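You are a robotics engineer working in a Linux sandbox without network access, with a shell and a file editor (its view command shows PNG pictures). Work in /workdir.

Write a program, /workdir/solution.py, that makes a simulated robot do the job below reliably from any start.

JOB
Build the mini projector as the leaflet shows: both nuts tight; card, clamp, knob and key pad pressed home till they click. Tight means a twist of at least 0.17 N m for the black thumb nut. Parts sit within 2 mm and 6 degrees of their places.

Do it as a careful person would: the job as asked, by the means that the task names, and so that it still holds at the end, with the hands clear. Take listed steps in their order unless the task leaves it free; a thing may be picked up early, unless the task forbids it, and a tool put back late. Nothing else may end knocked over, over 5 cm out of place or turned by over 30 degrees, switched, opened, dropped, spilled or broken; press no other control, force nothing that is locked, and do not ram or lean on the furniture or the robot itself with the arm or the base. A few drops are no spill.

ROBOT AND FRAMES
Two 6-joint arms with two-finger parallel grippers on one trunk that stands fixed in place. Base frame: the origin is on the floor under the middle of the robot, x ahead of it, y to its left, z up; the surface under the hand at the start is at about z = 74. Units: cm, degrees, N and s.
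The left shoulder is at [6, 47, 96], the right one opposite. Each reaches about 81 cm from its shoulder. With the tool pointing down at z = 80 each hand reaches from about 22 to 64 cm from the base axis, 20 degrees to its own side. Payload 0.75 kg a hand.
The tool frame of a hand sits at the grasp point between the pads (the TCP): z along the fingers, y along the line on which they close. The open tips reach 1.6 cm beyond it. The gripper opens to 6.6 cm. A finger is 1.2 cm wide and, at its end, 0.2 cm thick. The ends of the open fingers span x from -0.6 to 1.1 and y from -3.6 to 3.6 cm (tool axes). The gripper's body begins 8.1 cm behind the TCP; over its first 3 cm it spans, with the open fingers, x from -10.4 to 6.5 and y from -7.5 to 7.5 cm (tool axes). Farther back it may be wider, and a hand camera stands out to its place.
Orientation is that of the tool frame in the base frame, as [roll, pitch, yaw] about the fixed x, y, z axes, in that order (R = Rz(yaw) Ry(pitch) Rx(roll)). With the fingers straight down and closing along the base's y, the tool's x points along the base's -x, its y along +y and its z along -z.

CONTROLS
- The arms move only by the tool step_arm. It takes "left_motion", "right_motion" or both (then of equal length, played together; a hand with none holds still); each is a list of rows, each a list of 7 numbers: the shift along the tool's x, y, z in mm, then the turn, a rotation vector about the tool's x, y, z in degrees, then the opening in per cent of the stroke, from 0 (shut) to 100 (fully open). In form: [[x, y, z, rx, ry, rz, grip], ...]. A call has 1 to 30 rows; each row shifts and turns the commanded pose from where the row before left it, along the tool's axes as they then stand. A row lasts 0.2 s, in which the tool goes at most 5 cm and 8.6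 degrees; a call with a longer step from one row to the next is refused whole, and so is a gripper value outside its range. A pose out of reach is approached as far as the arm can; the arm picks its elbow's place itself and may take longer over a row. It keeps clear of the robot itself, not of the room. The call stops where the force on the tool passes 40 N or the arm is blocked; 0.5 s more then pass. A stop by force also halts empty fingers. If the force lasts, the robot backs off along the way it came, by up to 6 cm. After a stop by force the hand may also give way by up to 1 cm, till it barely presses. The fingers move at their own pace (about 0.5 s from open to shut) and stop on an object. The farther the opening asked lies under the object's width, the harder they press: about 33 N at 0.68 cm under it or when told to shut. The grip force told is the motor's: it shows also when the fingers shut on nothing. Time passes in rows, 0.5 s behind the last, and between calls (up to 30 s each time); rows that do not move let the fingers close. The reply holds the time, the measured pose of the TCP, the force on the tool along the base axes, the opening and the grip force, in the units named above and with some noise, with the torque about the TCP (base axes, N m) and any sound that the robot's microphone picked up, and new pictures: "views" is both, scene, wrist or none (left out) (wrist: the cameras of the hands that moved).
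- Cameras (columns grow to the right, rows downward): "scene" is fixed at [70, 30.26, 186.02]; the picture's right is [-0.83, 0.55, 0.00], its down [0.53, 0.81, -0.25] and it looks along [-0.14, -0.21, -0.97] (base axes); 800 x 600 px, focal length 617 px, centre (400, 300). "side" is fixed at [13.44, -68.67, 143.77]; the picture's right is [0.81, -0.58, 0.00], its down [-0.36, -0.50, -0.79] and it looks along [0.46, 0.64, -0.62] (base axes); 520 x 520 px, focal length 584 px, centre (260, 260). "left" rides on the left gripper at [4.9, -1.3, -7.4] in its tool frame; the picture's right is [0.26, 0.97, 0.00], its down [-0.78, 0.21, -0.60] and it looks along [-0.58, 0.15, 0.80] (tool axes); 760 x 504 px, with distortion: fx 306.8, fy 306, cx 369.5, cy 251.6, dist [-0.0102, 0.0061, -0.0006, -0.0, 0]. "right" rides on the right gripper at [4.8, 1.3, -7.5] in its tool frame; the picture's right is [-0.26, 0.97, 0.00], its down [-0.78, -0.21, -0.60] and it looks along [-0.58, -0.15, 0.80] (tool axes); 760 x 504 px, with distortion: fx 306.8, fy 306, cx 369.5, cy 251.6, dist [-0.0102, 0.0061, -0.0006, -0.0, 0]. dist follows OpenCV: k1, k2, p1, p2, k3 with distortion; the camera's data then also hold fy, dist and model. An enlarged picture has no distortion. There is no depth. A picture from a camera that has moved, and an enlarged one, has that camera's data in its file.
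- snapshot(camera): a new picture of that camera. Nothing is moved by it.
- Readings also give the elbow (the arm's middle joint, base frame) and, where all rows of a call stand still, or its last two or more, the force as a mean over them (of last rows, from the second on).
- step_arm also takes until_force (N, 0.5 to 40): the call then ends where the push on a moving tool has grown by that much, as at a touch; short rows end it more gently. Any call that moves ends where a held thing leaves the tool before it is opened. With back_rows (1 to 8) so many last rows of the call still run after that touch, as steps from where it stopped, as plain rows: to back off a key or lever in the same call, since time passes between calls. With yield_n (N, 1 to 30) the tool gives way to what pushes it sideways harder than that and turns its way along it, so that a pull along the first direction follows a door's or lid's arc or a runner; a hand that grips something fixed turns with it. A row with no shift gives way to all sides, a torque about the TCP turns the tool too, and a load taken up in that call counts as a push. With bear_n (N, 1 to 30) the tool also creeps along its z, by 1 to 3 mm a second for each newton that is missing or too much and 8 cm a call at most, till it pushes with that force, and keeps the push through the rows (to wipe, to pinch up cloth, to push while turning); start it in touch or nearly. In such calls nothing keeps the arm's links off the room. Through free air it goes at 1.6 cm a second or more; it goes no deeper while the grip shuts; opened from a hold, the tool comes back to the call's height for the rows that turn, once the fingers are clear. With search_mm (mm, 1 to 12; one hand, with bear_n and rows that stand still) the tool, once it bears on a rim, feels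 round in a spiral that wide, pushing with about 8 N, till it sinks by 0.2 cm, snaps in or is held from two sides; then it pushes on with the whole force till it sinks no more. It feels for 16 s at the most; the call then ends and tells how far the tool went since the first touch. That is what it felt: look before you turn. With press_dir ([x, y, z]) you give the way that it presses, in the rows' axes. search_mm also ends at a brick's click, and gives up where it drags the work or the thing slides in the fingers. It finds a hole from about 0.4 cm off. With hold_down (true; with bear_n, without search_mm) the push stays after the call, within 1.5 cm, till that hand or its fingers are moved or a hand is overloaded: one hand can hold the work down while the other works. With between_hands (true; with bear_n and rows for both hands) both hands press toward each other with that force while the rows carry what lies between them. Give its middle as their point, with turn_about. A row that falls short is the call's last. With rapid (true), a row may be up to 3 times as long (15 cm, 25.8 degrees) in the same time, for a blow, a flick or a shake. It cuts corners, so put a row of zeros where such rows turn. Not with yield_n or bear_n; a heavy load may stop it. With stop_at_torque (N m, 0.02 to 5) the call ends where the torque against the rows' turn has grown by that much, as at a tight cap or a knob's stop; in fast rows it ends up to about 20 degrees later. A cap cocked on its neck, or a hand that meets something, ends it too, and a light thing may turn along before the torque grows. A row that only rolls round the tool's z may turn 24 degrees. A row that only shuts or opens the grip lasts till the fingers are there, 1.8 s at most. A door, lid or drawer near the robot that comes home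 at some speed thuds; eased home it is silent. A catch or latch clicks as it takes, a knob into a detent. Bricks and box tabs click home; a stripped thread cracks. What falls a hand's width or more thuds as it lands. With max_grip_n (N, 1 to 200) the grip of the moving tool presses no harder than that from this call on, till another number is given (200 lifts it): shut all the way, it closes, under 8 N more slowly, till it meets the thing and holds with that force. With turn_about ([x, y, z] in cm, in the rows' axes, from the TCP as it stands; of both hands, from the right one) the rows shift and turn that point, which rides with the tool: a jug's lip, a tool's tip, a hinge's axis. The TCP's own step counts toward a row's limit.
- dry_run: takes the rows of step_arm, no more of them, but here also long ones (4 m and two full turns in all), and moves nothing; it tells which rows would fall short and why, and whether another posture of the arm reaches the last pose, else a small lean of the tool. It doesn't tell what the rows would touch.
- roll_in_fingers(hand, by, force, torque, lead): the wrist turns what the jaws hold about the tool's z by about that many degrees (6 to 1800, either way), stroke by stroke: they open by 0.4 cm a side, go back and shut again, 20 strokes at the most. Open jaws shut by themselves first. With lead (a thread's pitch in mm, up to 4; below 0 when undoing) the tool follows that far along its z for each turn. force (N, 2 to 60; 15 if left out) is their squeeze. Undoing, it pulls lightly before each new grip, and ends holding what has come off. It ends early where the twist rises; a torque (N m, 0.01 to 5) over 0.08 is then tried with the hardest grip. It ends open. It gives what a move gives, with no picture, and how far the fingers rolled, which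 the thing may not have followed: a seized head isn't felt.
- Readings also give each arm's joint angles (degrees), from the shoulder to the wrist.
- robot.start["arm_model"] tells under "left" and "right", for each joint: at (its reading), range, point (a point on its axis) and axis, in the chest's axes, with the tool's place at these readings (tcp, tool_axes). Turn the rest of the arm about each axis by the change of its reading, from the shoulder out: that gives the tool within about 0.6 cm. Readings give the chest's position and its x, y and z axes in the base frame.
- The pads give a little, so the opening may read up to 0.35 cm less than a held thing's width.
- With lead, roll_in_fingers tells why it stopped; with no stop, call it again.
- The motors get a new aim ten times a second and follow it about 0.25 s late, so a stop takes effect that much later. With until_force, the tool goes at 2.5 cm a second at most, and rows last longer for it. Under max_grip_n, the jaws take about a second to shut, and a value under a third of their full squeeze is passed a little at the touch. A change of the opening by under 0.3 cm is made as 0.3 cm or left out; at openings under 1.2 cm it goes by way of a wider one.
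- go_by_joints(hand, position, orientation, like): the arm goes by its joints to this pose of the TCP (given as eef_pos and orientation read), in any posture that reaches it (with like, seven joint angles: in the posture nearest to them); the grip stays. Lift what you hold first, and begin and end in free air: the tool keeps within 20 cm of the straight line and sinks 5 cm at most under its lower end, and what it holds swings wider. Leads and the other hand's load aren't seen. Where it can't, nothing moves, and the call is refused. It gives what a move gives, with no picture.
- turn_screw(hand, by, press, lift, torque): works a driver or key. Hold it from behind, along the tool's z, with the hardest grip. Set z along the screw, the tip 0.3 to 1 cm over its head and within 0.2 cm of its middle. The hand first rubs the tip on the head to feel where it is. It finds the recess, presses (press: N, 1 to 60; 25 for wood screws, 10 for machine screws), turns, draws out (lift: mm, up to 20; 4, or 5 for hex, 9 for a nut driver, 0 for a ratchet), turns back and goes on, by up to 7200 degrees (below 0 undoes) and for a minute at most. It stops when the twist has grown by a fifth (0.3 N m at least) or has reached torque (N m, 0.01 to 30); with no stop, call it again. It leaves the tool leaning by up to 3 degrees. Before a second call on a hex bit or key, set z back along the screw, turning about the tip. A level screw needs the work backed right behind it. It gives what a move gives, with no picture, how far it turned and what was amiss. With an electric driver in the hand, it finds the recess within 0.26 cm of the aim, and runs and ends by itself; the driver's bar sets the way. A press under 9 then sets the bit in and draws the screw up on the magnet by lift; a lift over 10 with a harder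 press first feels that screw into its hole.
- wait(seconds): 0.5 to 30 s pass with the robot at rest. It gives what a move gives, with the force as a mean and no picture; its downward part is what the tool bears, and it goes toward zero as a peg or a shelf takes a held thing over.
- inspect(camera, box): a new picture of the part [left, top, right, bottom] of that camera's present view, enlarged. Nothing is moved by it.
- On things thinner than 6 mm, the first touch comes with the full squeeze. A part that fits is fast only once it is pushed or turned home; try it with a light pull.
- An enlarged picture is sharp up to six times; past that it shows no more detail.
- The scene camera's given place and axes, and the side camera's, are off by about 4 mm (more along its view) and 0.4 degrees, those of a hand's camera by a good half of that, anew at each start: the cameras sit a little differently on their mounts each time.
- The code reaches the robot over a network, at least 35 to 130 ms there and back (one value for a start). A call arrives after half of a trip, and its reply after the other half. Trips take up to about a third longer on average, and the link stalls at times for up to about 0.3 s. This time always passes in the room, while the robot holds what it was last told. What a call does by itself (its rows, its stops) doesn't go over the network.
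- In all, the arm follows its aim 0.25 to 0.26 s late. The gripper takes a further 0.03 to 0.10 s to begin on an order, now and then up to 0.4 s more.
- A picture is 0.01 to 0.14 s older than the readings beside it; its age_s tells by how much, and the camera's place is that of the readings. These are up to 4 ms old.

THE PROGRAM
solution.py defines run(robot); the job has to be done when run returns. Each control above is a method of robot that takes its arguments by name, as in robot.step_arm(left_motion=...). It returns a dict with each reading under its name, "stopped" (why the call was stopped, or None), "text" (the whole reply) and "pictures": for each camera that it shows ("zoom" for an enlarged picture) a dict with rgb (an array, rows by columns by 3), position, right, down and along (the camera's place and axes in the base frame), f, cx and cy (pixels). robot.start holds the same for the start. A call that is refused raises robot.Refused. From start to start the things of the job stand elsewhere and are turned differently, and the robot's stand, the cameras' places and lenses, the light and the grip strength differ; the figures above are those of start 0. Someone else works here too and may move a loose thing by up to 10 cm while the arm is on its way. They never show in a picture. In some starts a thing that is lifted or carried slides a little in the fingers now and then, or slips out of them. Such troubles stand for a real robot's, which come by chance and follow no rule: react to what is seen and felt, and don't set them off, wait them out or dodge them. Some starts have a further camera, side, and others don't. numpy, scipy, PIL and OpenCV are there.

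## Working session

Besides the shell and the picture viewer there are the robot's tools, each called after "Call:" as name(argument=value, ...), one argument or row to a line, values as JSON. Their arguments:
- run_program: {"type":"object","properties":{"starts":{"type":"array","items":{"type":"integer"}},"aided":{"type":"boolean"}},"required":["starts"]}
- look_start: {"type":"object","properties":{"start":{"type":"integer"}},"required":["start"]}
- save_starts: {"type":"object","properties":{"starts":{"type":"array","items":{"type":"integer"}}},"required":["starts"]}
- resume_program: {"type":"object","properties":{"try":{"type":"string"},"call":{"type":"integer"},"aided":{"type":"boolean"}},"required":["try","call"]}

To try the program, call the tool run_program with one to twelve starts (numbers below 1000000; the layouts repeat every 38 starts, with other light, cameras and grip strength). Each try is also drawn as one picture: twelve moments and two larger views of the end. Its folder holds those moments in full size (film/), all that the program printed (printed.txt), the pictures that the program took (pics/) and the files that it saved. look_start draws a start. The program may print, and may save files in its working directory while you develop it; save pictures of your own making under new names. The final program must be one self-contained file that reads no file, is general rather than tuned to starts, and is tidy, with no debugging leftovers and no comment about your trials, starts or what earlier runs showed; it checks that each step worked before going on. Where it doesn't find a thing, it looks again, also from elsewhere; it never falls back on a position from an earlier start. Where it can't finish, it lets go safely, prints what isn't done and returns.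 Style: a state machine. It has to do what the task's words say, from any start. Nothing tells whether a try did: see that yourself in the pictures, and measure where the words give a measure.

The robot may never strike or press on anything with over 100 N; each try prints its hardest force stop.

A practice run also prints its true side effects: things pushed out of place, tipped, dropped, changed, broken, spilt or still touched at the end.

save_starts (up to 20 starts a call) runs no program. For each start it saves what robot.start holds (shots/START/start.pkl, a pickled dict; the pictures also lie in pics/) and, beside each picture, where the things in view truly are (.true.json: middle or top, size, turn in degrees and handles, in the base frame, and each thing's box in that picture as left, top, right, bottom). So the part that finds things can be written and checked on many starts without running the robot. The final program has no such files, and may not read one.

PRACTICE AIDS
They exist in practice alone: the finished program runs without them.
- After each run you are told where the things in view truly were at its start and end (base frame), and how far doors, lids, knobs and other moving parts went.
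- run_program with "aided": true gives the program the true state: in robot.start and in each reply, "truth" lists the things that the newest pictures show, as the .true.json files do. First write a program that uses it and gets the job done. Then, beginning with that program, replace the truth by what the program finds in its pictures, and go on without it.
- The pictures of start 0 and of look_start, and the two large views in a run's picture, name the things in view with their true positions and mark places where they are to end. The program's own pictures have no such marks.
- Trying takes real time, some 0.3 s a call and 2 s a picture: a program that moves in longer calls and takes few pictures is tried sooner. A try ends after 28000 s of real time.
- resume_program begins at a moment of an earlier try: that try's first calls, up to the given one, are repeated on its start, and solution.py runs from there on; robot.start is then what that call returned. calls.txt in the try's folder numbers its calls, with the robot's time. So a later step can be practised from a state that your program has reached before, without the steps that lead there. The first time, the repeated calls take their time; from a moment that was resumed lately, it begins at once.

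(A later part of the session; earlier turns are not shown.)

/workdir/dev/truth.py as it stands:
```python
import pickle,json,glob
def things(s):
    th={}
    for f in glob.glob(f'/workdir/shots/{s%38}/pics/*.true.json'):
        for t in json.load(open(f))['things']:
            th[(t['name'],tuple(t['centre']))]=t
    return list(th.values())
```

```bash
cd /workdir; d=$(ls -d runs/* | tail -1); cat $d/printed.txt; ls $d/pics
```

```text
start 0.0 [42.39, 37.85, 105.09] [179.7, -1.2, 179.9] F [0.3, 0.9, 0.7] [14.1, 3.9, 0.0, 87.1, 0.0, 90.4, 14.0] 6.6 None
zero 0.4s 0.8 [42.38, 37.86, 105.09] [179.7, -1.2, 179.9] F [-0.7, 0.1, -0.9] [14.1, 3.9, 0.0, 87.1, 0.0, 90.4, 14.0] 6.6 None
clock: 0.8
left_eef_pos: [42.38, 37.86, 105.09]
left_orientation: [179.7, -1.2, 179.9]
left_contact_force: [-0.7, 0.1, -0.9]
left_mean force: [-0.71, -0.08, -0.51]
left_wrist_torque: [-0.04, 0.0, 0.02]
left_opening: 6.6
left_gripper_force: 0.1
left_joint angles: [14.1, 3.9, 0.0, 87.1, 0.0, 90.4, 14.0]
left_elbow: [13.69, 45.11, 125.5]
right_eef_pos: [35.1, 0.55, 95.48]
right_orientation: [-178.8, -0.8, -179.6]
right_contact_force: [1.2, 1.6, 1.2]
right_mean force: [-2.0, -2.92, -0.61]
right_wrist_torque: [-0.04, 0.01, 0.01]
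right_opening: 6.6
right_gripper_force: 0.1
right_joint angles: [58.5, 49.0, 0.0, 32.8, 0.1, 99.7, 58.1]
right_elbow: [19.91, -24.4, 111.2]
left joints allow a turn about the tool's z of: [180.0, -160.0]
chest position: [-0.0, 0.01, 96.01]
chest axes: [[1.0, 0.0, 0.0], [0.0, 1.0, 0.0], [0.0, 0.0, 1.0]]
zero 0.4s 1.7 [42.38, 37.86, 105.09] [179.7, -1.2, 179.9] F [-0.7, 0.4, -0.3] [14.1, 3.9, 0.0, 87.1, 0.0, 90.4, 14.0] 6.6 None
y-100 0.7s 3.1 [42.26, 28.13, 104.95] [179.3, -1.4, 179.7] F [-2.8, 2.5, -1.5] [27.5, 10.7, 0.0, 78.3, 0.0, 92.6, 27.2] 6.6 None
zero 0.4s 4.0 [42.28, 28.12, 104.96] [179.3, -1.3, 179.8] F [-2.6, 1.3, -1.6] [27.5, 10.7, 0.0, 78.2, 0.0, 92.6, 27.2] 6.6 None
zero 0.7s 5.6 [42.29, 28.1, 104.98] [179.4, -1.3, 179.8] F [-2.1, 0.8, -1.2] [27.5, 10.8, 0.0, 78.2, 0.0, 92.6, 27.2] 6.6 None
z+150 1.0s 7.4 [42.47, 27.98, 90.65] [179.7, -0.6, 179.9] F [0.4, 0.4, -0.3] [27.5, 16.3, 0.0, 98.4, 0.1, 66.1, 27.4] 6.6 None
zero 0.4s 8.2 [42.49, 27.94, 90.55] [179.7, -0.6, 179.9] F [-0.1, -0.8, 0.6] [27.5, 16.4, 0.0, 98.4, 0.1, 65.9, 27.4] 6.6 None
ax0 +1 0.4s 9.1 [42.31, 28.06, 90.33] [179.6, -0.8, 179.9] F [-0.1, -0.6, 0.2] [27.5, 16.4, 0.0, 98.9, 0.0, 65.7, 27.4] 6.6 None
ax0 +1 0.4s 9.9 [42.15, 28.05, 90.18] [179.5, -1.0, -180.0] F [1.5, -0.6, -0.2] [27.7, 16.4, 0.0, 99.2, 0.0, 65.6, 27.6] 6.6 None
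ax0 +1 0.4s 10.7 [41.95, 28.05, 90.04] [179.4, -1.3, 179.9] F [3.0, -1.1, 0.2] [27.8, 16.4, 0.0, 99.6, 0.0, 65.5, 27.7] 6.6 None
ax0 +1 0.5s 11.5 [41.82, 28.05, 89.89] [179.3, -1.4, 179.9] F [2.3, -1.6, -0.3] [27.8, 16.4, 0.0, 99.9, 0.0, 65.3, 27.7] 6.6 None
ax0 +1 0.4s 12.3 [41.66, 28.18, 89.7] [179.2, -1.6, 179.9] F [2.9, -0.6, -0.7] [27.9, 16.3, 0.0, 100.3, 0.0, 65.3, 27.7] 6.6 None
ax0 +1 0.4s 13.2 [41.52, 28.17, 89.68] [179.1, -1.7, 179.9] F [2.4, -0.8, 0.0] [27.9, 16.2, 0.0, 100.6, 0.0, 65.1, 27.8] 6.6 None
ax0 +1 0.4s 14.0 [41.29, 28.14, 89.65] [179.1, -1.7, -180.0] F [3.1, -1.2, -0.5] [28.1, 15.9, 0.0, 101.1, 0.0, 64.9, 28.0] 6.6 None
ax0 +1 0.4s 14.8 [41.16, 28.14, 89.67] [179.2, -1.6, -180.0] F [2.6, -0.4, -1.0] [28.2, 15.7, 0.0, 101.4, 0.0, 64.8, 28.1] 6.6 None
ax0 -1 0.4s 15.7 [41.12, 28.16, 89.67] [179.1, -1.7, -180.0] F [0.7, -0.3, 0.0] [28.2, 15.7, 0.0, 101.4, 0.0, 64.9, 28.1] 6.6 None
ax0 -1 0.4s 16.5 [41.11, 28.16, 89.68] [179.1, -1.7, -180.0] F [0.0, -0.3, 0.0] [28.2, 15.7, 0.0, 101.4, 0.0, 64.9, 28.1] 6.6 None
ax0 -1 0.5s 17.3 [41.11, 28.16, 89.71] [179.1, -1.7, -180.0] F [-1.3, 2.1, -1.1] [28.2, 15.7, 0.0, 101.4, 0.0, 65.0, 28.1] 6.6 None
ax0 -1 0.4s 18.1 [41.2, 28.1, 89.78] [179.1, -1.7, -180.0] F [-1.0, 1.4, -0.3] [28.2, 15.6, 0.0, 101.2, 0.0, 65.1, 28.1] 6.6 None
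ax0 -1 0.4s 18.9 [41.3, 28.1, 89.89] [179.2, -1.5, -180.0] F [-2.1, 1.4, 0.2] [28.2, 15.7, 0.0, 101.0, 0.0, 65.2, 28.1] 6.6 None
ax0 -1 0.4s 19.8 [41.4, 28.01, 90.0] [179.3, -1.4, -180.0] F [-2.4, 2.4, 0.2] [28.2, 15.7, 0.0, 100.7, 0.0, 65.2, 28.1] 6.6 None
ax0 -1 0.4s 20.6 [41.59, 27.93, 90.0] [179.3, -1.3, -180.0] F [-1.9, 1.4, -0.1] [28.2, 16.0, 0.0, 100.2, 0.0, 65.3, 28.1] 6.6 None
ax0 -1 0.4s 21.4 [41.69, 27.88, 90.06] [179.3, -1.3, 179.9] F [-2.8, 1.0, 0.1] [28.2, 16.1, 0.0, 99.9, 0.0, 65.5, 28.0] 6.6 None
ax1 +1 0.4s 22.3 [41.78, 27.99, 90.05] [179.3, -1.3, 179.9] F [-1.6, 0.7, 0.8] [28.0, 16.2, 0.0, 99.8, 0.0, 65.5, 27.8] 6.6 None
ax1 +1 0.5s 23.1 [41.85, 28.12, 90.04] [179.3, -1.3, 179.9] F [-1.9, 1.1, -1.2] [27.8, 16.2, 0.0, 99.8, 0.0, 65.5, 27.6] 6.6 None
ax1 +1 0.4s 23.9 [41.9, 28.17, 90.03] [179.3, -1.3, 179.9] F [-0.3, 0.2, -0.2] [27.7, 16.2, 0.0, 99.8, 0.0, 65.5, 27.5] 6.6 None
ax1 +1 0.4s 24.7 [42.0, 28.3, 90.05] [179.4, -1.2, 179.9] F [-1.3, 0.2, 0.0] [27.4, 16.2, 0.0, 99.8, 0.0, 65.5, 27.3] 6.6 None
ax1 +1 0.4s 25.6 [42.12, 28.42, 90.04] [179.4, -1.2, 179.9] F [0.4, 0.1, -0.7] [27.2, 16.2, 0.0, 99.8, 0.0, 65.4, 27.1] 6.6 None
ax1 +1 0.4s 26.4 [42.16, 28.53, 90.04] [179.4, -1.1, -180.0] F [0.4, -2.0, 0.5] [27.0, 16.2, 0.0, 99.8, 0.0, 65.3, 26.9] 6.6 None
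ax1 +1 0.4s 27.2 [42.26, 28.71, 90.04] [179.4, -1.1, -180.0] F [0.9, -0.7, 0.6] [26.8, 16.2, 0.0, 99.8, 0.0, 65.3, 26.7] 6.6 None
ax1 +1 0.4s 28.0 [42.12, 28.85, 89.89] [179.3, -1.3, 180.0] F [2.0, -0.7, 0.4] [26.6, 16.2, 0.0, 100.1, 0.0, 65.2, 26.5] 6.6 None
ax1 -1 0.7s 28.8 [42.12, 28.87, 89.88] [179.3, -1.4, 180.0] F [-0.6, 0.1, -0.8] [26.6, 16.2, 0.0, 100.2, 0.0, 65.2, 26.5] 6.6 None
ax1 -1 0.4s 29.7 [42.12, 28.87, 89.88] [179.3, -1.4, 180.0] F [0.6, -0.7, 0.4] [26.6, 16.2, 0.0, 100.2, 0.0, 65.2, 26.5] 6.6 None
ax1 -1 0.5s 30.5 [42.09, 28.88, 89.89] [179.3, -1.4, 180.0] F [-0.5, -0.2, 0.0] [26.6, 16.2, 0.0, 100.2, 0.0, 65.3, 26.5] 6.6 None
ax1 -1 0.4s 31.3 [42.09, 28.88, 89.9] [179.3, -1.4, 180.0] F [-0.1, 1.6, -0.3] [26.6, 16.2, 0.0, 100.2, 0.0, 65.3, 26.5] 6.6 None
ax1 -1 0.4s 32.1 [42.03, 28.8, 89.91] [179.3, -1.5, 180.0] F [-2.0, 1.6, -0.8] [26.8, 16.2, 0.0, 100.1, 0.0, 65.4, 26.7] 6.6 None
ax1 -1 0.4s 33.0 [42.07, 28.73, 89.96] [179.3, -1.4, -180.0] F [-1.6, 1.6, -1.0] [26.9, 16.2, 0.0, 100.0, 0.0, 65.5, 26.8] 6.6 None
ax1 -1 0.4s 33.8 [41.99, 28.56, 89.96] [179.3, -1.4, -180.0] F [-2.0, 1.8, 0.3] [27.1, 16.2, 0.0, 99.9, 0.0, 65.5, 27.0] 6.6 None
ax1 -1 0.6s 34.6 [41.99, 28.35, 89.97] [179.3, -1.4, 179.9] F [-2.3, 1.9, -0.8] [27.4, 16.3, 0.0, 99.8, 0.0, 65.5, 27.3] 6.6 None
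ax2 +1 0.4s 35.4 [42.04, 28.3, 89.95] [179.3, -1.3, 179.9] F [-1.0, 1.6, 0.2] [27.4, 16.4, 0.0, 99.7, 0.0, 65.4, 27.3] 6.6 None
ax2 +1 0.4s 36.3 [42.13, 28.25, 89.89] [179.4, -1.1, 179.9] F [-1.1, 1.0, 0.1] [27.4, 16.5, 0.0, 99.7, 0.0, 65.1, 27.3] 6.6 None
ax2 +1 0.4s 37.1 [42.17, 28.2, 89.84] [179.5, -0.9, 179.9] F [-0.4, 0.4, 0.7] [27.5, 16.5, 0.0, 99.7, 0.0, 64.8, 27.3] 6.6 None
ax2 +1 0.4s 37.9 [42.2, 28.19, 89.68] [179.5, -1.0, 179.9] F [-1.2, 0.4, 0.3] [27.5, 16.7, 0.0, 99.7, 0.0, 64.8, 27.3] 6.6 None
ax2 +1 0.4s 38.7 [42.27, 28.13, 89.59] [179.6, -0.9, 179.9] F [-0.5, -0.1, -0.2] [27.5, 16.9, 0.0, 99.7, 0.0, 64.4, 27.3] 6.6 None
ax2 +1 0.4s 39.6 [42.37, 28.08, 89.55] [179.6, -0.7, 179.9] F [-0.2, 0.9, 2.0] [27.5, 16.9, 0.0, 99.7, 0.0, 64.2, 27.3] 6.6 None
ax2 +1 0.6s 40.4 [42.4, 28.07, 89.43] [179.7, -0.6, 179.9] F [-0.4, -0.3, 1.1] [27.5, 17.1, 0.0, 99.7, 0.0, 63.9, 27.3] 6.6 None
ax2 +1 0.4s 41.2 [42.45, 28.03, 89.24] [179.7, -0.5, 179.9] F [0.5, 0.3, 1.3] [27.5, 17.2, 0.0, 99.9, 0.0, 63.5, 27.3] 6.6 None
ax2 -1 0.4s 42.0 [42.41, 28.05, 89.21] [179.7, -0.6, 179.9] F [0.4, 0.6, -0.7] [27.5, 17.2, 0.0, 99.9, 0.0, 63.6, 27.3] 6.6 None
ax2 -1 0.4s 42.9 [42.3, 28.1, 89.22] [179.5, -0.9, 179.9] F [0.9, -0.4, 0.7] [27.5, 17.2, 0.0, 99.9, 0.0, 63.9, 27.4] 6.6 None
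ax2 -1 0.4s 43.7 [42.18, 28.16, 89.25] [179.4, -1.2, 179.9] F [-0.4, 0.9, -0.4] [27.5, 17.2, 0.0, 99.9, 0.0, 64.3, 27.4] 6.6 None
ax2 -1 0.4s 44.5 [42.12, 28.19, 89.23] [179.3, -1.4, 179.9] F [-0.9, 1.2, 0.6] [27.5, 17.2, 0.0, 99.9, 0.0, 64.5, 27.4] 6.6 None
ax2 -1 0.4s 45.3 [42.01, 28.22, 89.24] [179.1, -1.7, 179.9] F [-1.1, -0.3, -1.1] [27.5, 17.2, 0.0, 99.9, 0.0, 64.8, 27.4] 6.6 None
ax2 -1 0.6s 46.2 [41.96, 28.24, 89.26] [179.0, -1.8, 179.9] F [-0.5, -0.2, -0.5] [27.5, 17.2, 0.0, 99.9, 0.0, 65.0, 27.4] 6.6 None
ax2 -1 0.4s 47.0 [41.94, 28.25, 89.28] [179.0, -1.9, 179.9] F [-0.4, 1.5, 0.3] [27.5, 17.2, 0.0, 99.8, 0.0, 65.2, 27.4] 6.6 None
ax2 -1 0.4s 47.8 [41.88, 28.29, 89.36] [178.9, -2.1, 179.9] F [-0.4, 0.3, -1.5] [27.5, 17.2, 0.0, 99.7, 0.0, 65.5, 27.4] 6.6 None
grip 80 1.3s 48.8 [41.94, 28.27, 89.43] [178.9, -2.1, 179.9] F [-1.4, 0.9, -0.8] [27.5, 17.2, 0.0, 99.5, 0.0, 65.7, 27.4] 5.3 None
grip 60 1.3s 49.9 [41.96, 28.26, 89.46] [178.9, -2.1, 179.9] F [-0.3, 0.2, -1.8] [27.6, 17.2, 0.0, 99.5, 0.0, 65.7, 27.4] 4.01 None
grip 40 1.1s 50.7 [41.97, 28.25, 89.47] [178.9, -2.0, 179.9] F [-1.1, 0.7, -0.4] [27.6, 17.2, 0.0, 99.5, 0.0, 65.7, 27.4] 2.59 None
grip 20 1.4s 51.7 [41.96, 28.21, 89.51] [179.0, -2.0, 179.9] F [0.5, -0.5, -1.2] [27.6, 17.2, 0.0, 99.4, 0.0, 65.7, 27.4] 1.3 None
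grip 10 1.1s 52.6 [41.97, 28.2, 89.53] [179.0, -2.0, 179.9] F [0.3, -0.6, -0.3] [27.6, 17.2, 0.0, 99.4, 0.0, 65.7, 27.4] 0.6 None
grip 5 1.5s 53.9 [42.03, 28.16, 89.54] [179.1, -1.8, 179.9] F [0.9, 0.7, -0.5] [27.6, 17.1, 0.0, 99.4, 0.0, 65.5, 27.4] 0.41 None
grip 0 1.4s 55.3 [42.11, 28.14, 89.57] [179.2, -1.6, 179.9] F [0.9, -0.4, -0.7] [27.6, 17.1, 0.0, 99.4, 0.0, 65.3, 27.4] 0.0 None
left hand would fall short: row 1 (row 1: the arm is stretched; short by 20.9 cm and 0.0 degrees; no clear posture reaches the last pose from here)
left hand would fall short: row 2 (row 2: the arm would meet the robot's body; short by 4.3 cm and 0.0 degrees; no clear posture reaches the last pose from here; it does with the tool turned by [0.0, 15.0, 0.0] degrees about the base axes)
gbj 1.3 58.0 [22.17, 72.05, 104.46] [-179.9, -0.9, -130.0] F [2.3, 2.4, 0.4] [-57.2, -10.8, 0.0, 104.9, 0.0, 86.8, -7.2] 0.0 None
clock: 58.0
left_eef_pos: [22.17, 72.05, 104.46]
left_orientation: [-179.9, -0.9, -130.0]
left_contact_force: [2.3, 2.4, 0.4]
left_wrist_torque: [0.01, 0.01, 0.05]
left_opening: 0.0
left_gripper_force: 22.4
left_joint angles: [-57.2, -10.8, 0.0, 104.9, 0.0, 86.8, -7.2]
left_elbow: [6.11, 47.2, 126.59]
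right_eef_pos: [35.1, 0.55, 95.49]
right_orientation: [-178.9, -0.8, -179.7]
right_contact_force: [-0.5, 0.1, 0.1]
right_wrist_torque: [-0.02, 0.01, 0.03]
right_opening: 6.6
right_gripper_force: 0.0
right_joint angles: [58.5, 49.1, 0.0, 32.6, 0.2, 99.7, 58.1]
right_elbow: [19.9, -24.39, 111.12]
chest position: [-0.0, 0.01, 96.01]
chest axes: [[1.0, 0.0001, 0.0], [-0.0001, 1.0, 0.0], [0.0, 0.0, 1.0]]
gbj 61.1 [22.18, -72.03, 104.41] [179.8, -1.0, 130.6] F [1.2, -2.0, 0.5] [-57.2, -10.8, 0.0, 105.0, 0.1, 86.8, -7.8] 6.6 None
zero 2.0s 62.3 [22.12, 72.02, 104.43] [-179.8, -0.9, -130.1] F [1.0, 1.2, 0.6] [-57.2, -10.9, 0.0, 105.1, 0.0, 86.8, -7.4] 6.6 None
clock: 62.3
left_eef_pos: [22.12, 72.02, 104.43]
left_orientation: [-179.8, -0.9, -130.1]
left_contact_force: [1.0, 1.2, 0.6]
left_mean force: [1.07, 1.08, 0.67]
left_wrist_torque: [-0.02, 0.0, -0.05]
left_opening: 6.6
left_gripper_force: 0.1
left_joint angles: [-57.2, -10.9, 0.0, 105.1, 0.0, 86.8, -7.4]
left_elbow: [6.11, 47.12, 126.59]
right_eef_pos: [22.17, -72.01, 104.39]
right_orientation: [179.8, -1.0, 130.6]
right_contact_force: [1.0, -2.1, 1.4]
right_mean force: [1.07, -1.65, 0.96]
right_wrist_torque: [-0.01, -0.05, -0.02]
right_opening: 6.6
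right_gripper_force: 0.1
right_joint angles: [-57.2, -10.8, 0.0, 105.1, 0.1, 86.8, -7.8]
right_elbow: [6.1, -47.18, 126.61]
left joints allow a turn about the tool's z of: [160.0, -180.0]
chest position: [-0.0, 0.01, 96.01]
chest axes: [[1.0, 0.0, 0.0], [0.0, 1.0, 0.0], [0.0, 0.0, 1.0]] ['scene', 'left']
4.1446006298065186 clock: 73.0
left_eef_pos: [22.06, 71.94, 104.38]
left_orientation: [-179.9, -1.0, -130.1]
left_contact_force: [0.2, 0.9, 0.1]
left_mean force: [0.7, 1.17, 0.59]
left_wrist_torque: [0.04, -0.03, 0.01]
left_opening: 6.6
left_gripper_force: 0.1
left_joint angles: [-57.2, -11.0, 0.0, 105.3, 0.0, 86.8, -7.4]
left_elbow: [6.11, 47.12, 126.59]
right_eef_pos: [22.08, -71.95, 104.34]
right_orientation: [179.8, -1.0, 130.5]
right_contact_force: [0.9, -0.5, -0.2]
right_mean force: [0.8, -1.13, 0.39]
right_wrist_torque: [0.01, -0.03, 0.03]
right_opening: 6.6
right_gripper_force: 0.2
right_joint angles: [-57.3, -10.9, 0.0, 105.3, 0.1, 86.8, -7.8]
right_elbow: [6.09, -47.11, 126.59]
chest position: [-0.0, 0.01, 96.01]
chest axes: [[1.0, 0.0, 0.0], [0.0, 1.0, 0.0], [0.0, 0.0, 1.0]]
0.7467987537384033 taken
0.7540359497070312 taken
000_left.json
000_left.png
000_right.json
000_right.png
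000_scene.json
000_scene.png
000_side.json
000_side.png
064_left.json
064_left.png
065_left.json
065_left.png
066_left.json
066_left.png
068_left.json
068_left.png
069_left.json
069_left.png
070_left.json
070_left.png
071_left.json
071_left.png
077_left.json
077_left.png
077_scene.json
077_scene.png
080_side.json
080_side.png
081_left.json
081_left.png
```

```bash
cd /workdir; python3 -c "
import cv2,numpy as np,glob
d='runs/004_start1/pics/'
ims=[cv2.imread(d+f+'_left.png') for f in ['064','066','069','071']]
a=np.vstack([np.hstack(ims[:2]),np.hstack(ims[2:4])])
b=np.zeros((600,1520,3),np.uint8); b[:,:800]=cv2.imread(d+'077_scene.png'); b[:520,800:1320]=cv2.imread(d+'080_side.png')
cv2.imwrite('/tmp/a.png',np.vstack([a,b]))
"
```

```text
(no output)
```

View /tmp/a.png

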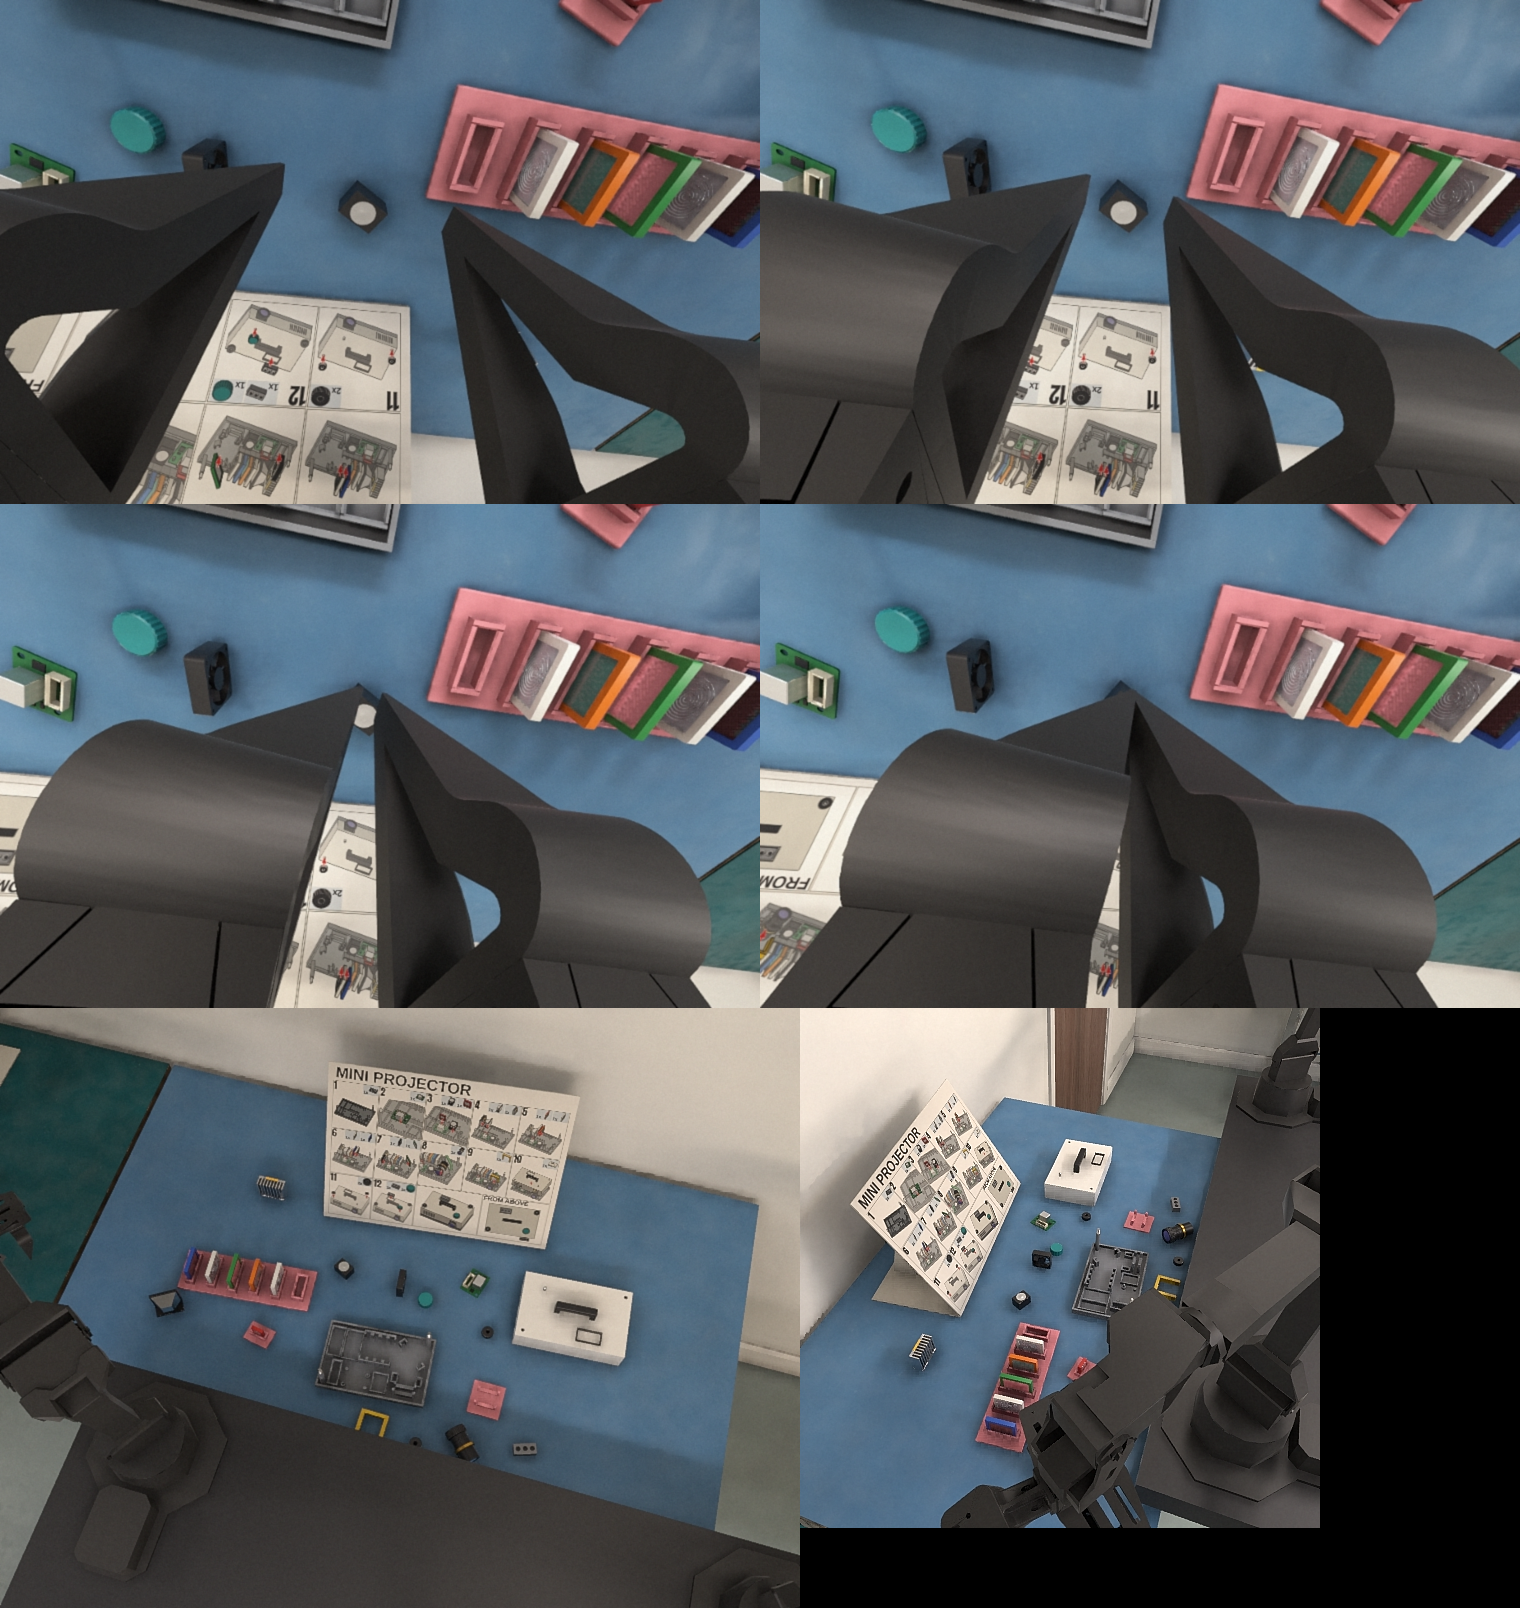

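```bash
cd /workdir
cat > solution.py <<'EOF'
import numpy as np, cv2, json
def proj(p,X):
    d=np.asarray(X,float)-p['position']; z=d@p['along']
    return np.stack([p['cx']+p['f']*(d@p['right'])/z,p['cy']+p['f']*(d@p['down'])/z],-1)
def run(robot):
    robot.go_by_joints(hand='left',position=[8,76,108],orientation=[180,0,-95])
    robot.go_by_joints(hand='right',position=[8,-76,108],orientation=[180,0,95])
    p=robot.snapshot(camera='scene')['pictures']['scene']
    ps=robot.snapshot(camera='side')['pictures']['side']
    xs=np.arange(16,76,0.15); ys=np.arange(-50,66,0.15)
    G=np.stack(list(np.meshgrid(xs,ys,indexing='ij'))+[np.full((len(xs),len(ys)),75.)],-1)
    uv=proj(p,G).astype(np.float32)
    im=cv2.GaussianBlur(cv2.remap(p['rgb'],uv[...,0],uv[...,1],cv2.INTER_LINEAR).astype(np.float32),(0,0),1)+4
    L=np.log(im); c=np.stack([L[...,2]-L[...,0],L[...,2]-L[...,1]],-1)
    m=np.median(c[c[...,0]>0.3],axis=0)
    fg=(np.linalg.norm((c-m)*[1,1.5],axis=-1)>0.33).astype(np.uint8)
    fg=cv2.morphologyEx(fg,cv2.MORPH_CLOSE,np.ones((3,3),np.uint8))
    n,lab,st,cen=cv2.connectedComponentsWithStats(fg)
    pts=[t['centre'] for t in robot.start['truth'] if 'grooved' not in t['name'] and 'mirror' not in t['name']]
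    for i in range(1,n):
        a=st[i,4]*0.0225
        P=[16+cen[i,1]*0.15,-50+cen[i,0]*0.15,75]
        if 2<a<50 and min(np.hypot(P[0]-q[0],P[1]-q[1]) for q in pts)>2.5: pts.append(P)
    out=[]
    for P in pts:
        for name,c in (('scene',p),('side',ps)):
            h,w=c['rgb'].shape[:2]
            u,v=proj(c,P)
            if not(0<u<w and 0<v<h): continue
            z=6
            if P[2]>77.2: z=min(6,h/(c['f']*25/np.linalg.norm(np.array(P)-c['position'])))
            u=np.clip(u,w/2/z,w-w/2/z); v=np.clip(v,h/2/z,h-h/2/z)
            r=robot.inspect(camera=name,box=[int(u-w/2/z),int(v-h/2/z),int(u+w/2/z),int(v+h/2/z)])
            out.append([name,P])
    json.dump(out,open('zooms.json','w'))
EOF
```

```text
(no output)
```

Call:
run_program(
  starts=[0,3,12,22],
  aided=true,
)

```text
start 0: the program ran to its end; ended at 9 s after 38 calls; force stops 0; side effects: none; picture: runs/005_start0/film.png
truly, at the start (base frame, cm): projector chassis middle [43.1, 10.3, 77.5], turned -88.0 degrees; finned lamp block middle [39.1, 45.8, 76.2], turned 37.0 degrees; reflector funnel middle [41.0, 38.9, 76.2], turned 87.0 degrees; grooved lens plate middle [53.0, 46.0, 76.8], turned -90.0 degrees; orange heat filter middle [53.0, 38.0, 76.8], turned -90.0 degrees; blue picture panel middle [53.0, 50.0, 76.8], turned -90.0 degrees; grooved lens plate middle [53.0, 34.0, 76.8], turned -90.0 degrees; green framed mirror middle [53.0, 42.0, 76.8], turned -90.0 degrees; cooling fan middle [68.6, 35.2, 76.0], turned -115.0 degrees; green main board middle [56.5, 22.0, 75.0], turned -63.0 degrees; speaker middle [61.6, 50.3, 75.1], turned 159.0 degrees; projector lens middle [31.6, -11.0, 75.8], turned -60.0 degrees; white projector cover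 middle [65.0, -24.5, 77.4], turned 35.0 degrees; red driver card middle [28.4, 28.3, 75.8], turned -84.0 degrees; yellow lens clamp middle [38.2, -22.7, 74.6], turned 59.0 degrees; black thumb nut middle [27.4, -19.7, 74.6], turned 54.0 degrees
truly, at the end (base frame, cm): projector chassis middle [43.1, 10.3, 77.5], turned -88.0 degrees; finned lamp block middle [39.1, 45.8, 76.2], turned 37.0 degrees; reflector funnel middle [41.0, 38.9, 76.2], turned 87.0 degrees; grooved lens plate middle [53.0, 46.0, 76.8], turned -90.0 degrees; orange heat filter middle [53.0, 38.0, 76.8], turned -90.0 degrees; blue picture panel middle [53.0, 50.0, 76.8], turned -90.0 degrees; grooved lens plate middle [53.0, 34.0, 76.8], turned -90.0 degrees; green framed mirror middle [53.0, 42.0, 76.8], turned -90.0 degrees; cooling fan middle [68.6, 35.2, 76.0], turned -115.0 degrees; green main board middle [56.5, 22.0, 75.0], turned -63.0 degrees; speaker middle [61.6, 50.3, 75.1], turned 159.0 degrees; projector lens middle [31.6, -11.0, 75.8], turned -60.0 degrees; white projector cover middle [65.0, -24.5, 77.4], turned 35.0 degrees; red driver card middle [28.4, 28.3, 75.8], turned -84.0 degrees; yellow lens clamp middle [38.2, -22.7, 74.6], turned 59.0 degrees; black thumb nut middle [27.4, -19.7, 74.6], turned 54.0 degrees

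start 3: the program ran to its end; ended at 9 s after 38 calls; force stops 0; side effects: none; picture: runs/005_start3/film.png
truly, at the start (base frame, cm): projector chassis middle [40.0, 13.0, 77.5], turned -90.0 degrees; finned lamp block middle [30.2, 39.0, 76.2], turned 110.0 degrees; reflector funnel middle [51.9, 22.8, 76.2], turned -88.0 degrees; grooved lens plate middle [47.2, 46.4, 76.8], turned -90.0 degrees; orange heat filter middle [47.1, 38.4, 76.8], turned -90.0 degrees; blue picture panel middle [47.2, 50.4, 76.8], turned -90.0 degrees; grooved lens plate middle [47.1, 34.4, 76.8], turned -90.0 degrees; green framed mirror middle [47.1, 42.4, 76.8], turned -90.0 degrees; cooling fan middle [55.9, 45.1, 76.0], turned -89.0 degrees; green main board middle [31.3, 30.4, 75.0], turned 98.0 degrees; speaker middle [28.3, 18.0, 75.1], turned -9.0 degrees; projector lens middle [52.9, 12.0, 75.8], turned -76.0 degrees; white projector cover middle [47.3, -21.4, 77.4], turned 151.0 degrees; red driver card middle [24.7, 30.6, 75.8], turned -110.0 degrees; yellow lens clamp middle [25.0, 9.2, 74.6], turned -76.0 degrees; black thumb nut middle [50.9, -2.2, 74.6], turned -64.0 degrees
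truly, at the end (base frame, cm): projector chassis middle [40.0, 13.0, 77.5], turned -90.0 degrees; finned lamp block middle [30.2, 39.0, 76.2], turned 110.0 degrees; reflector funnel middle [51.9, 22.8, 76.2], turned -88.0 degrees; grooved lens plate middle [47.2, 46.4, 76.8], turned -90.0 degrees; orange heat filter middle [47.1, 38.4, 76.8], turned -90.0 degrees; blue picture panel middle [47.2, 50.4, 76.8], turned -90.0 degrees; grooved lens plate middle [47.1, 34.4, 76.8], turned -90.0 degrees; green framed mirror middle [47.1, 42.4, 76.8], turned -90.0 degrees; cooling fan middle [55.9, 45.1, 76.0], turned -89.0 degrees; green main board middle [31.3, 30.4, 75.0], turned 98.0 degrees; speaker middle [28.3, 18.0, 75.1], turned -9.0 degrees; projector lens middle [52.9, 12.0, 75.8], turned -76.0 degrees; white projector cover middle [47.3, -21.4, 77.4], turned 151.0 degrees; red driver card middle [24.7, 30.6, 75.8], turned -110.0 degrees; yellow lens clamp middle [25.0, 9.2, 74.6], turned -76.0 degrees; black thumb nut middle [50.9, -2.2, 74.6], turned -64.0 degrees

start 12: the program ran to its end; ended at 10 s after 36 calls; force stops 0; side effects: none; picture: runs/005_start12/film.png
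truly, at the start (base frame, cm): projector chassis middle [51.2, -0.2, 77.5], turned 171.0 degrees; finned lamp block middle [31.7, 32.7, 76.2], turned -96.0 degrees; reflector funnel middle [42.1, 12.2, 76.2], turned 162.0 degrees; grooved lens plate middle [53.4, 27.8, 76.8], turned -77.0 degrees; orange heat filter middle [55.2, 20.0, 76.8], turned -77.0 degrees; blue picture panel middle [52.5, 31.7, 76.8], turned -77.0 degrees; grooved lens plate middle [56.1, 16.1, 76.8], turned -77.0 degrees; green framed mirror middle [54.3, 23.9, 76.8], turned -77.0 degrees; cooling fan middle [37.0, 8.8, 76.0], turned 15.0 degrees; green main board middle [59.0, 38.6, 75.0], turned -175.0 degrees; speaker middle [35.3, 16.2, 75.1], turned 32.0 degrees; projector lens middle [39.7, -25.5, 75.8], turned 81.0 degrees; white projector cover middle [60.8, -31.1, 77.4], turned -41.0 degrees; red driver card middle [29.3, 12.4, 75.8], turned -67.0 degrees; yellow lens clamp middle [35.2, -39.7, 74.6], turned -80.0 degrees; black thumb nut middle [55.7, -12.7, 74.6], turned -150.0 degrees
truly, at the end (base frame, cm): projector chassis middle [51.2, -0.2, 77.5], turned 171.0 degrees; finned lamp block middle [31.7, 32.7, 76.2], turned -96.0 degrees; reflector funnel middle [42.1, 12.2, 76.2], turned 162.0 degrees; grooved lens plate middle [53.4, 27.8, 76.8], turned -77.0 degrees; orange heat filter middle [55.2, 20.0, 76.8], turned -77.0 degrees; blue picture panel middle [52.5, 31.7, 76.8], turned -77.0 degrees; grooved lens plate middle [56.1, 16.1, 76.8], turned -77.0 degrees; green framed mirror middle [54.3, 23.9, 76.8], turned -77.0 degrees; cooling fan middle [37.0, 8.8, 76.0], turned 15.0 degrees; green main board middle [59.0, 38.6, 75.0], turned -175.0 degrees; speaker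 middle [35.3, 16.2, 75.1], turned 32.0 degrees; projector lens middle [39.7, -25.5, 75.8], turned 81.0 degrees; white projector cover middle [60.8, -31.1, 77.4], turned -41.0 degrees; red driver card middle [29.3, 12.4, 75.8], turned -67.0 degrees; yellow lens clamp middle [35.2, -39.7, 74.6], turned -80.0 degrees; black thumb nut middle [55.7, -12.7, 74.6], turned -150.0 degrees

start 22: the program ran to its end; ended at 9 s after 38 calls; force stops 0; side effects: none; picture: runs/005_start22/film.png
truly, at the start (base frame, cm): projector chassis middle [36.8, -0.9, 77.5], turned -102.0 degrees; finned lamp block middle [27.3, 34.0, 76.2], turned -180.0 degrees; reflector funnel middle [37.2, 35.8, 76.2], turned -133.0 degrees; grooved lens plate middle [50.7, 34.6, 76.8], turned -88.0 degrees; orange heat filter middle [51.0, 26.6, 76.8], turned -88.0 degrees; blue picture panel middle [50.6, 38.6, 76.8], turned -88.0 degrees; grooved lens plate middle [51.1, 22.6, 76.8], turned -88.0 degrees; green framed mirror middle [50.8, 30.6, 76.8], turned -88.0 degrees; cooling fan middle [57.9, -5.1, 76.0], turned 179.0 degrees; green main board middle [50.8, 5.2, 75.0], turned -73.0 degrees; speaker middle [59.5, 26.0, 75.1], turned -104.0 degrees; projector lens middle [52.1, -9.5, 75.8], turned -14.0 degrees; white projector cover middle [50.7, -31.5, 77.4], turned -69.0 degrees; red driver card middle [23.3, 8.6, 75.8], turned -81.0 degrees; yellow lens clamp middle [33.8, -28.5, 74.6], turned 173.0 degrees; black thumb nut middle [23.8, -22.0, 74.6], turned 37.0 degrees
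truly, at the end (base frame, cm): projector chassis middle [36.8, -0.9, 77.5], turned -102.0 degrees; finned lamp block middle [27.3, 34.0, 76.2], turned -180.0 degrees; reflector funnel middle [37.2, 35.8, 76.2], turned -133.0 degrees; grooved lens plate middle [50.7, 34.6, 76.8], turned -88.0 degrees; orange heat filter middle [51.0, 26.6, 76.8], turned -88.0 degrees; blue picture panel middle [50.6, 38.6, 76.8], turned -88.0 degrees; grooved lens plate middle [51.1, 22.6, 76.8], turned -88.0 degrees; green framed mirror middle [50.8, 30.6, 76.8], turned -88.0 degrees; cooling fan middle [57.9, -5.1, 76.0], turned 179.0 degrees; green main board middle [50.8, 5.2, 75.0], turned -73.0 degrees; speaker middle [59.5, 26.0, 75.1], turned -104.0 degrees; projector lens middle [52.1, -9.5, 75.8], turned -14.0 degrees; white projector cover middle [50.7, -31.5, 77.4], turned -69.0 degrees; red driver card middle [23.3, 8.6, 75.8], turned -81.0 degrees; yellow lens clamp middle [33.8, -28.5, 74.6], turned 173.0 degrees; black thumb nut middle [23.8, -22.0, 74.6], turned 37.0 degrees
```

```bash
cd /workdir; ls runs; ls runs/*start12/pics | head -20; cat runs/*start12/pics/010_zoom.json
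```

```text
003_start1
004_start1
005_start0
005_start12
005_start22
005_start3
000_left.json
000_left.png
000_right.json
000_right.png
000_scene.json
000_scene.png
000_side.json
000_side.png
004_scene.json
004_scene.png
005_side.json
005_side.png
006_zoom.json
006_zoom.png
007_zoom.json
007_zoom.png
008_zoom.json
008_zoom.png
009_zoom.json
009_zoom.png
{"position": [64.92, -1.85, 187.02], "right": [-0.0196, 0.9998, 0.0], "down": [0.9713, 0.019, -0.2372], "along": [-0.2372, -0.0046, -0.9714], "f": 4586.0, "cx": -185.1, "cy": 126.9, "age_s": 0.099}
```

```bash
cd /workdir; cp solution.py dev/collect1.py; for d in runs/005*; do stat -c '%y %n' $d/solution.py $d/zooms.json; done; cat > dev/ds.py <<'EOF'
import numpy as np, cv2, json, glob, re
from truth import things
def load(f):
    p=json.load(open(f[:-4]+'.json'))
    for k in ('position','right','down','along','dist'):
        if k in p: p[k]=np.array(p[k],float)
    p['rgb']=cv2.imread(f)[...,::-1].copy(); p['file']=f
    return p
def proj(p,X):
    d=np.asarray(X,float)-p['position']; z=d@p['along']
    return np.stack([p['cx']+p['f']*(d@p['right'])/z,p['cy']+p['f']*(d@p['down'])/z],-1)
def zooms(name,pat='/workdir/runs/*/zooms.json'):
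    for zf in sorted(glob.glob(pat)):
        d=zf[:-11]; s=int(re.search(r'start(\d+)',d).group(1))
        z=json.load(open(zf)); fs=sorted(glob.glob(d+'/pics/*zoom.png'))
        th=things(s)
        for (cam,P),f in zip(z,fs):
            t=[t for t in th if t['centre']==P]
            if (t and name in t[0]['name']) or (not t and name=='other'):
                yield s,cam,f,(t[0] if t else dict(centre=P,yaw=0))
def crop(p,P,r,n=400,gam=0.6):
    u,v=proj(p,P); s=p['f']*r/np.linalg.norm(P-p['position'])
    M=np.array([[2*s/n,0,u-s],[0,2*s/n,v-s]])
    im=cv2.warpAffine(p['rgb'],M,(n,n),flags=cv2.WARP_INVERSE_MAP|cv2.INTER_CUBIC)
    return (255*(im/255.)**gam).astype(np.uint8)
def sheet(ims,cols,f='/tmp/a.png'):
    h=max(i.shape[0] for i in ims); w=max(i.shape[1] for i in ims)
    o=np.zeros((-(-len(ims)//cols)*h,cols*w,3),np.uint8)
    for k,i in enumerate(ims): o[k//cols*h:k//cols*h+i.shape[0],k%cols*w:k%cols*w+i.shape[1]]=i
    cv2.imwrite(f,o[...,::-1])
EOF
cd dev; python3 -c "
from ds import *
ims=[]
for nm,r in (('lamp',4),('funnel',4),('fan',3.3),('board',3.5),('speaker',2.5),('clamp',4),('projector lens',4)):
    L=[]
    for s,cam,f,t in zooms(nm):
        im=crop(load(f),np.array(t['centre']),r,250); cv2.putText(im,'%d %s %d'%(s,cam,t['yaw']),(2,14),0,0.45,(255,255,0)); L.append(im)
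    ims+=(L+[L[0]*0]*8)[:8]
sheet(ims,8)
"
```

```text
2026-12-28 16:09:12.393617700 +0000 runs/005_start0/solution.py
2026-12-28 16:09:42.814274347 +0000 runs/005_start0/zooms.json
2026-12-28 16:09:13.512072054 +0000 runs/005_start12/solution.py
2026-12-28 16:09:45.369486966 +0000 runs/005_start12/zooms.json
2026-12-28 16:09:13.990699815 +0000 runs/005_start22/solution.py
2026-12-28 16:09:43.765768840 +0000 runs/005_start22/zooms.json
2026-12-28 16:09:14.439833288 +0000 runs/005_start3/solution.py
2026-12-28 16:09:44.191989225 +0000 runs/005_start3/zooms.json
```

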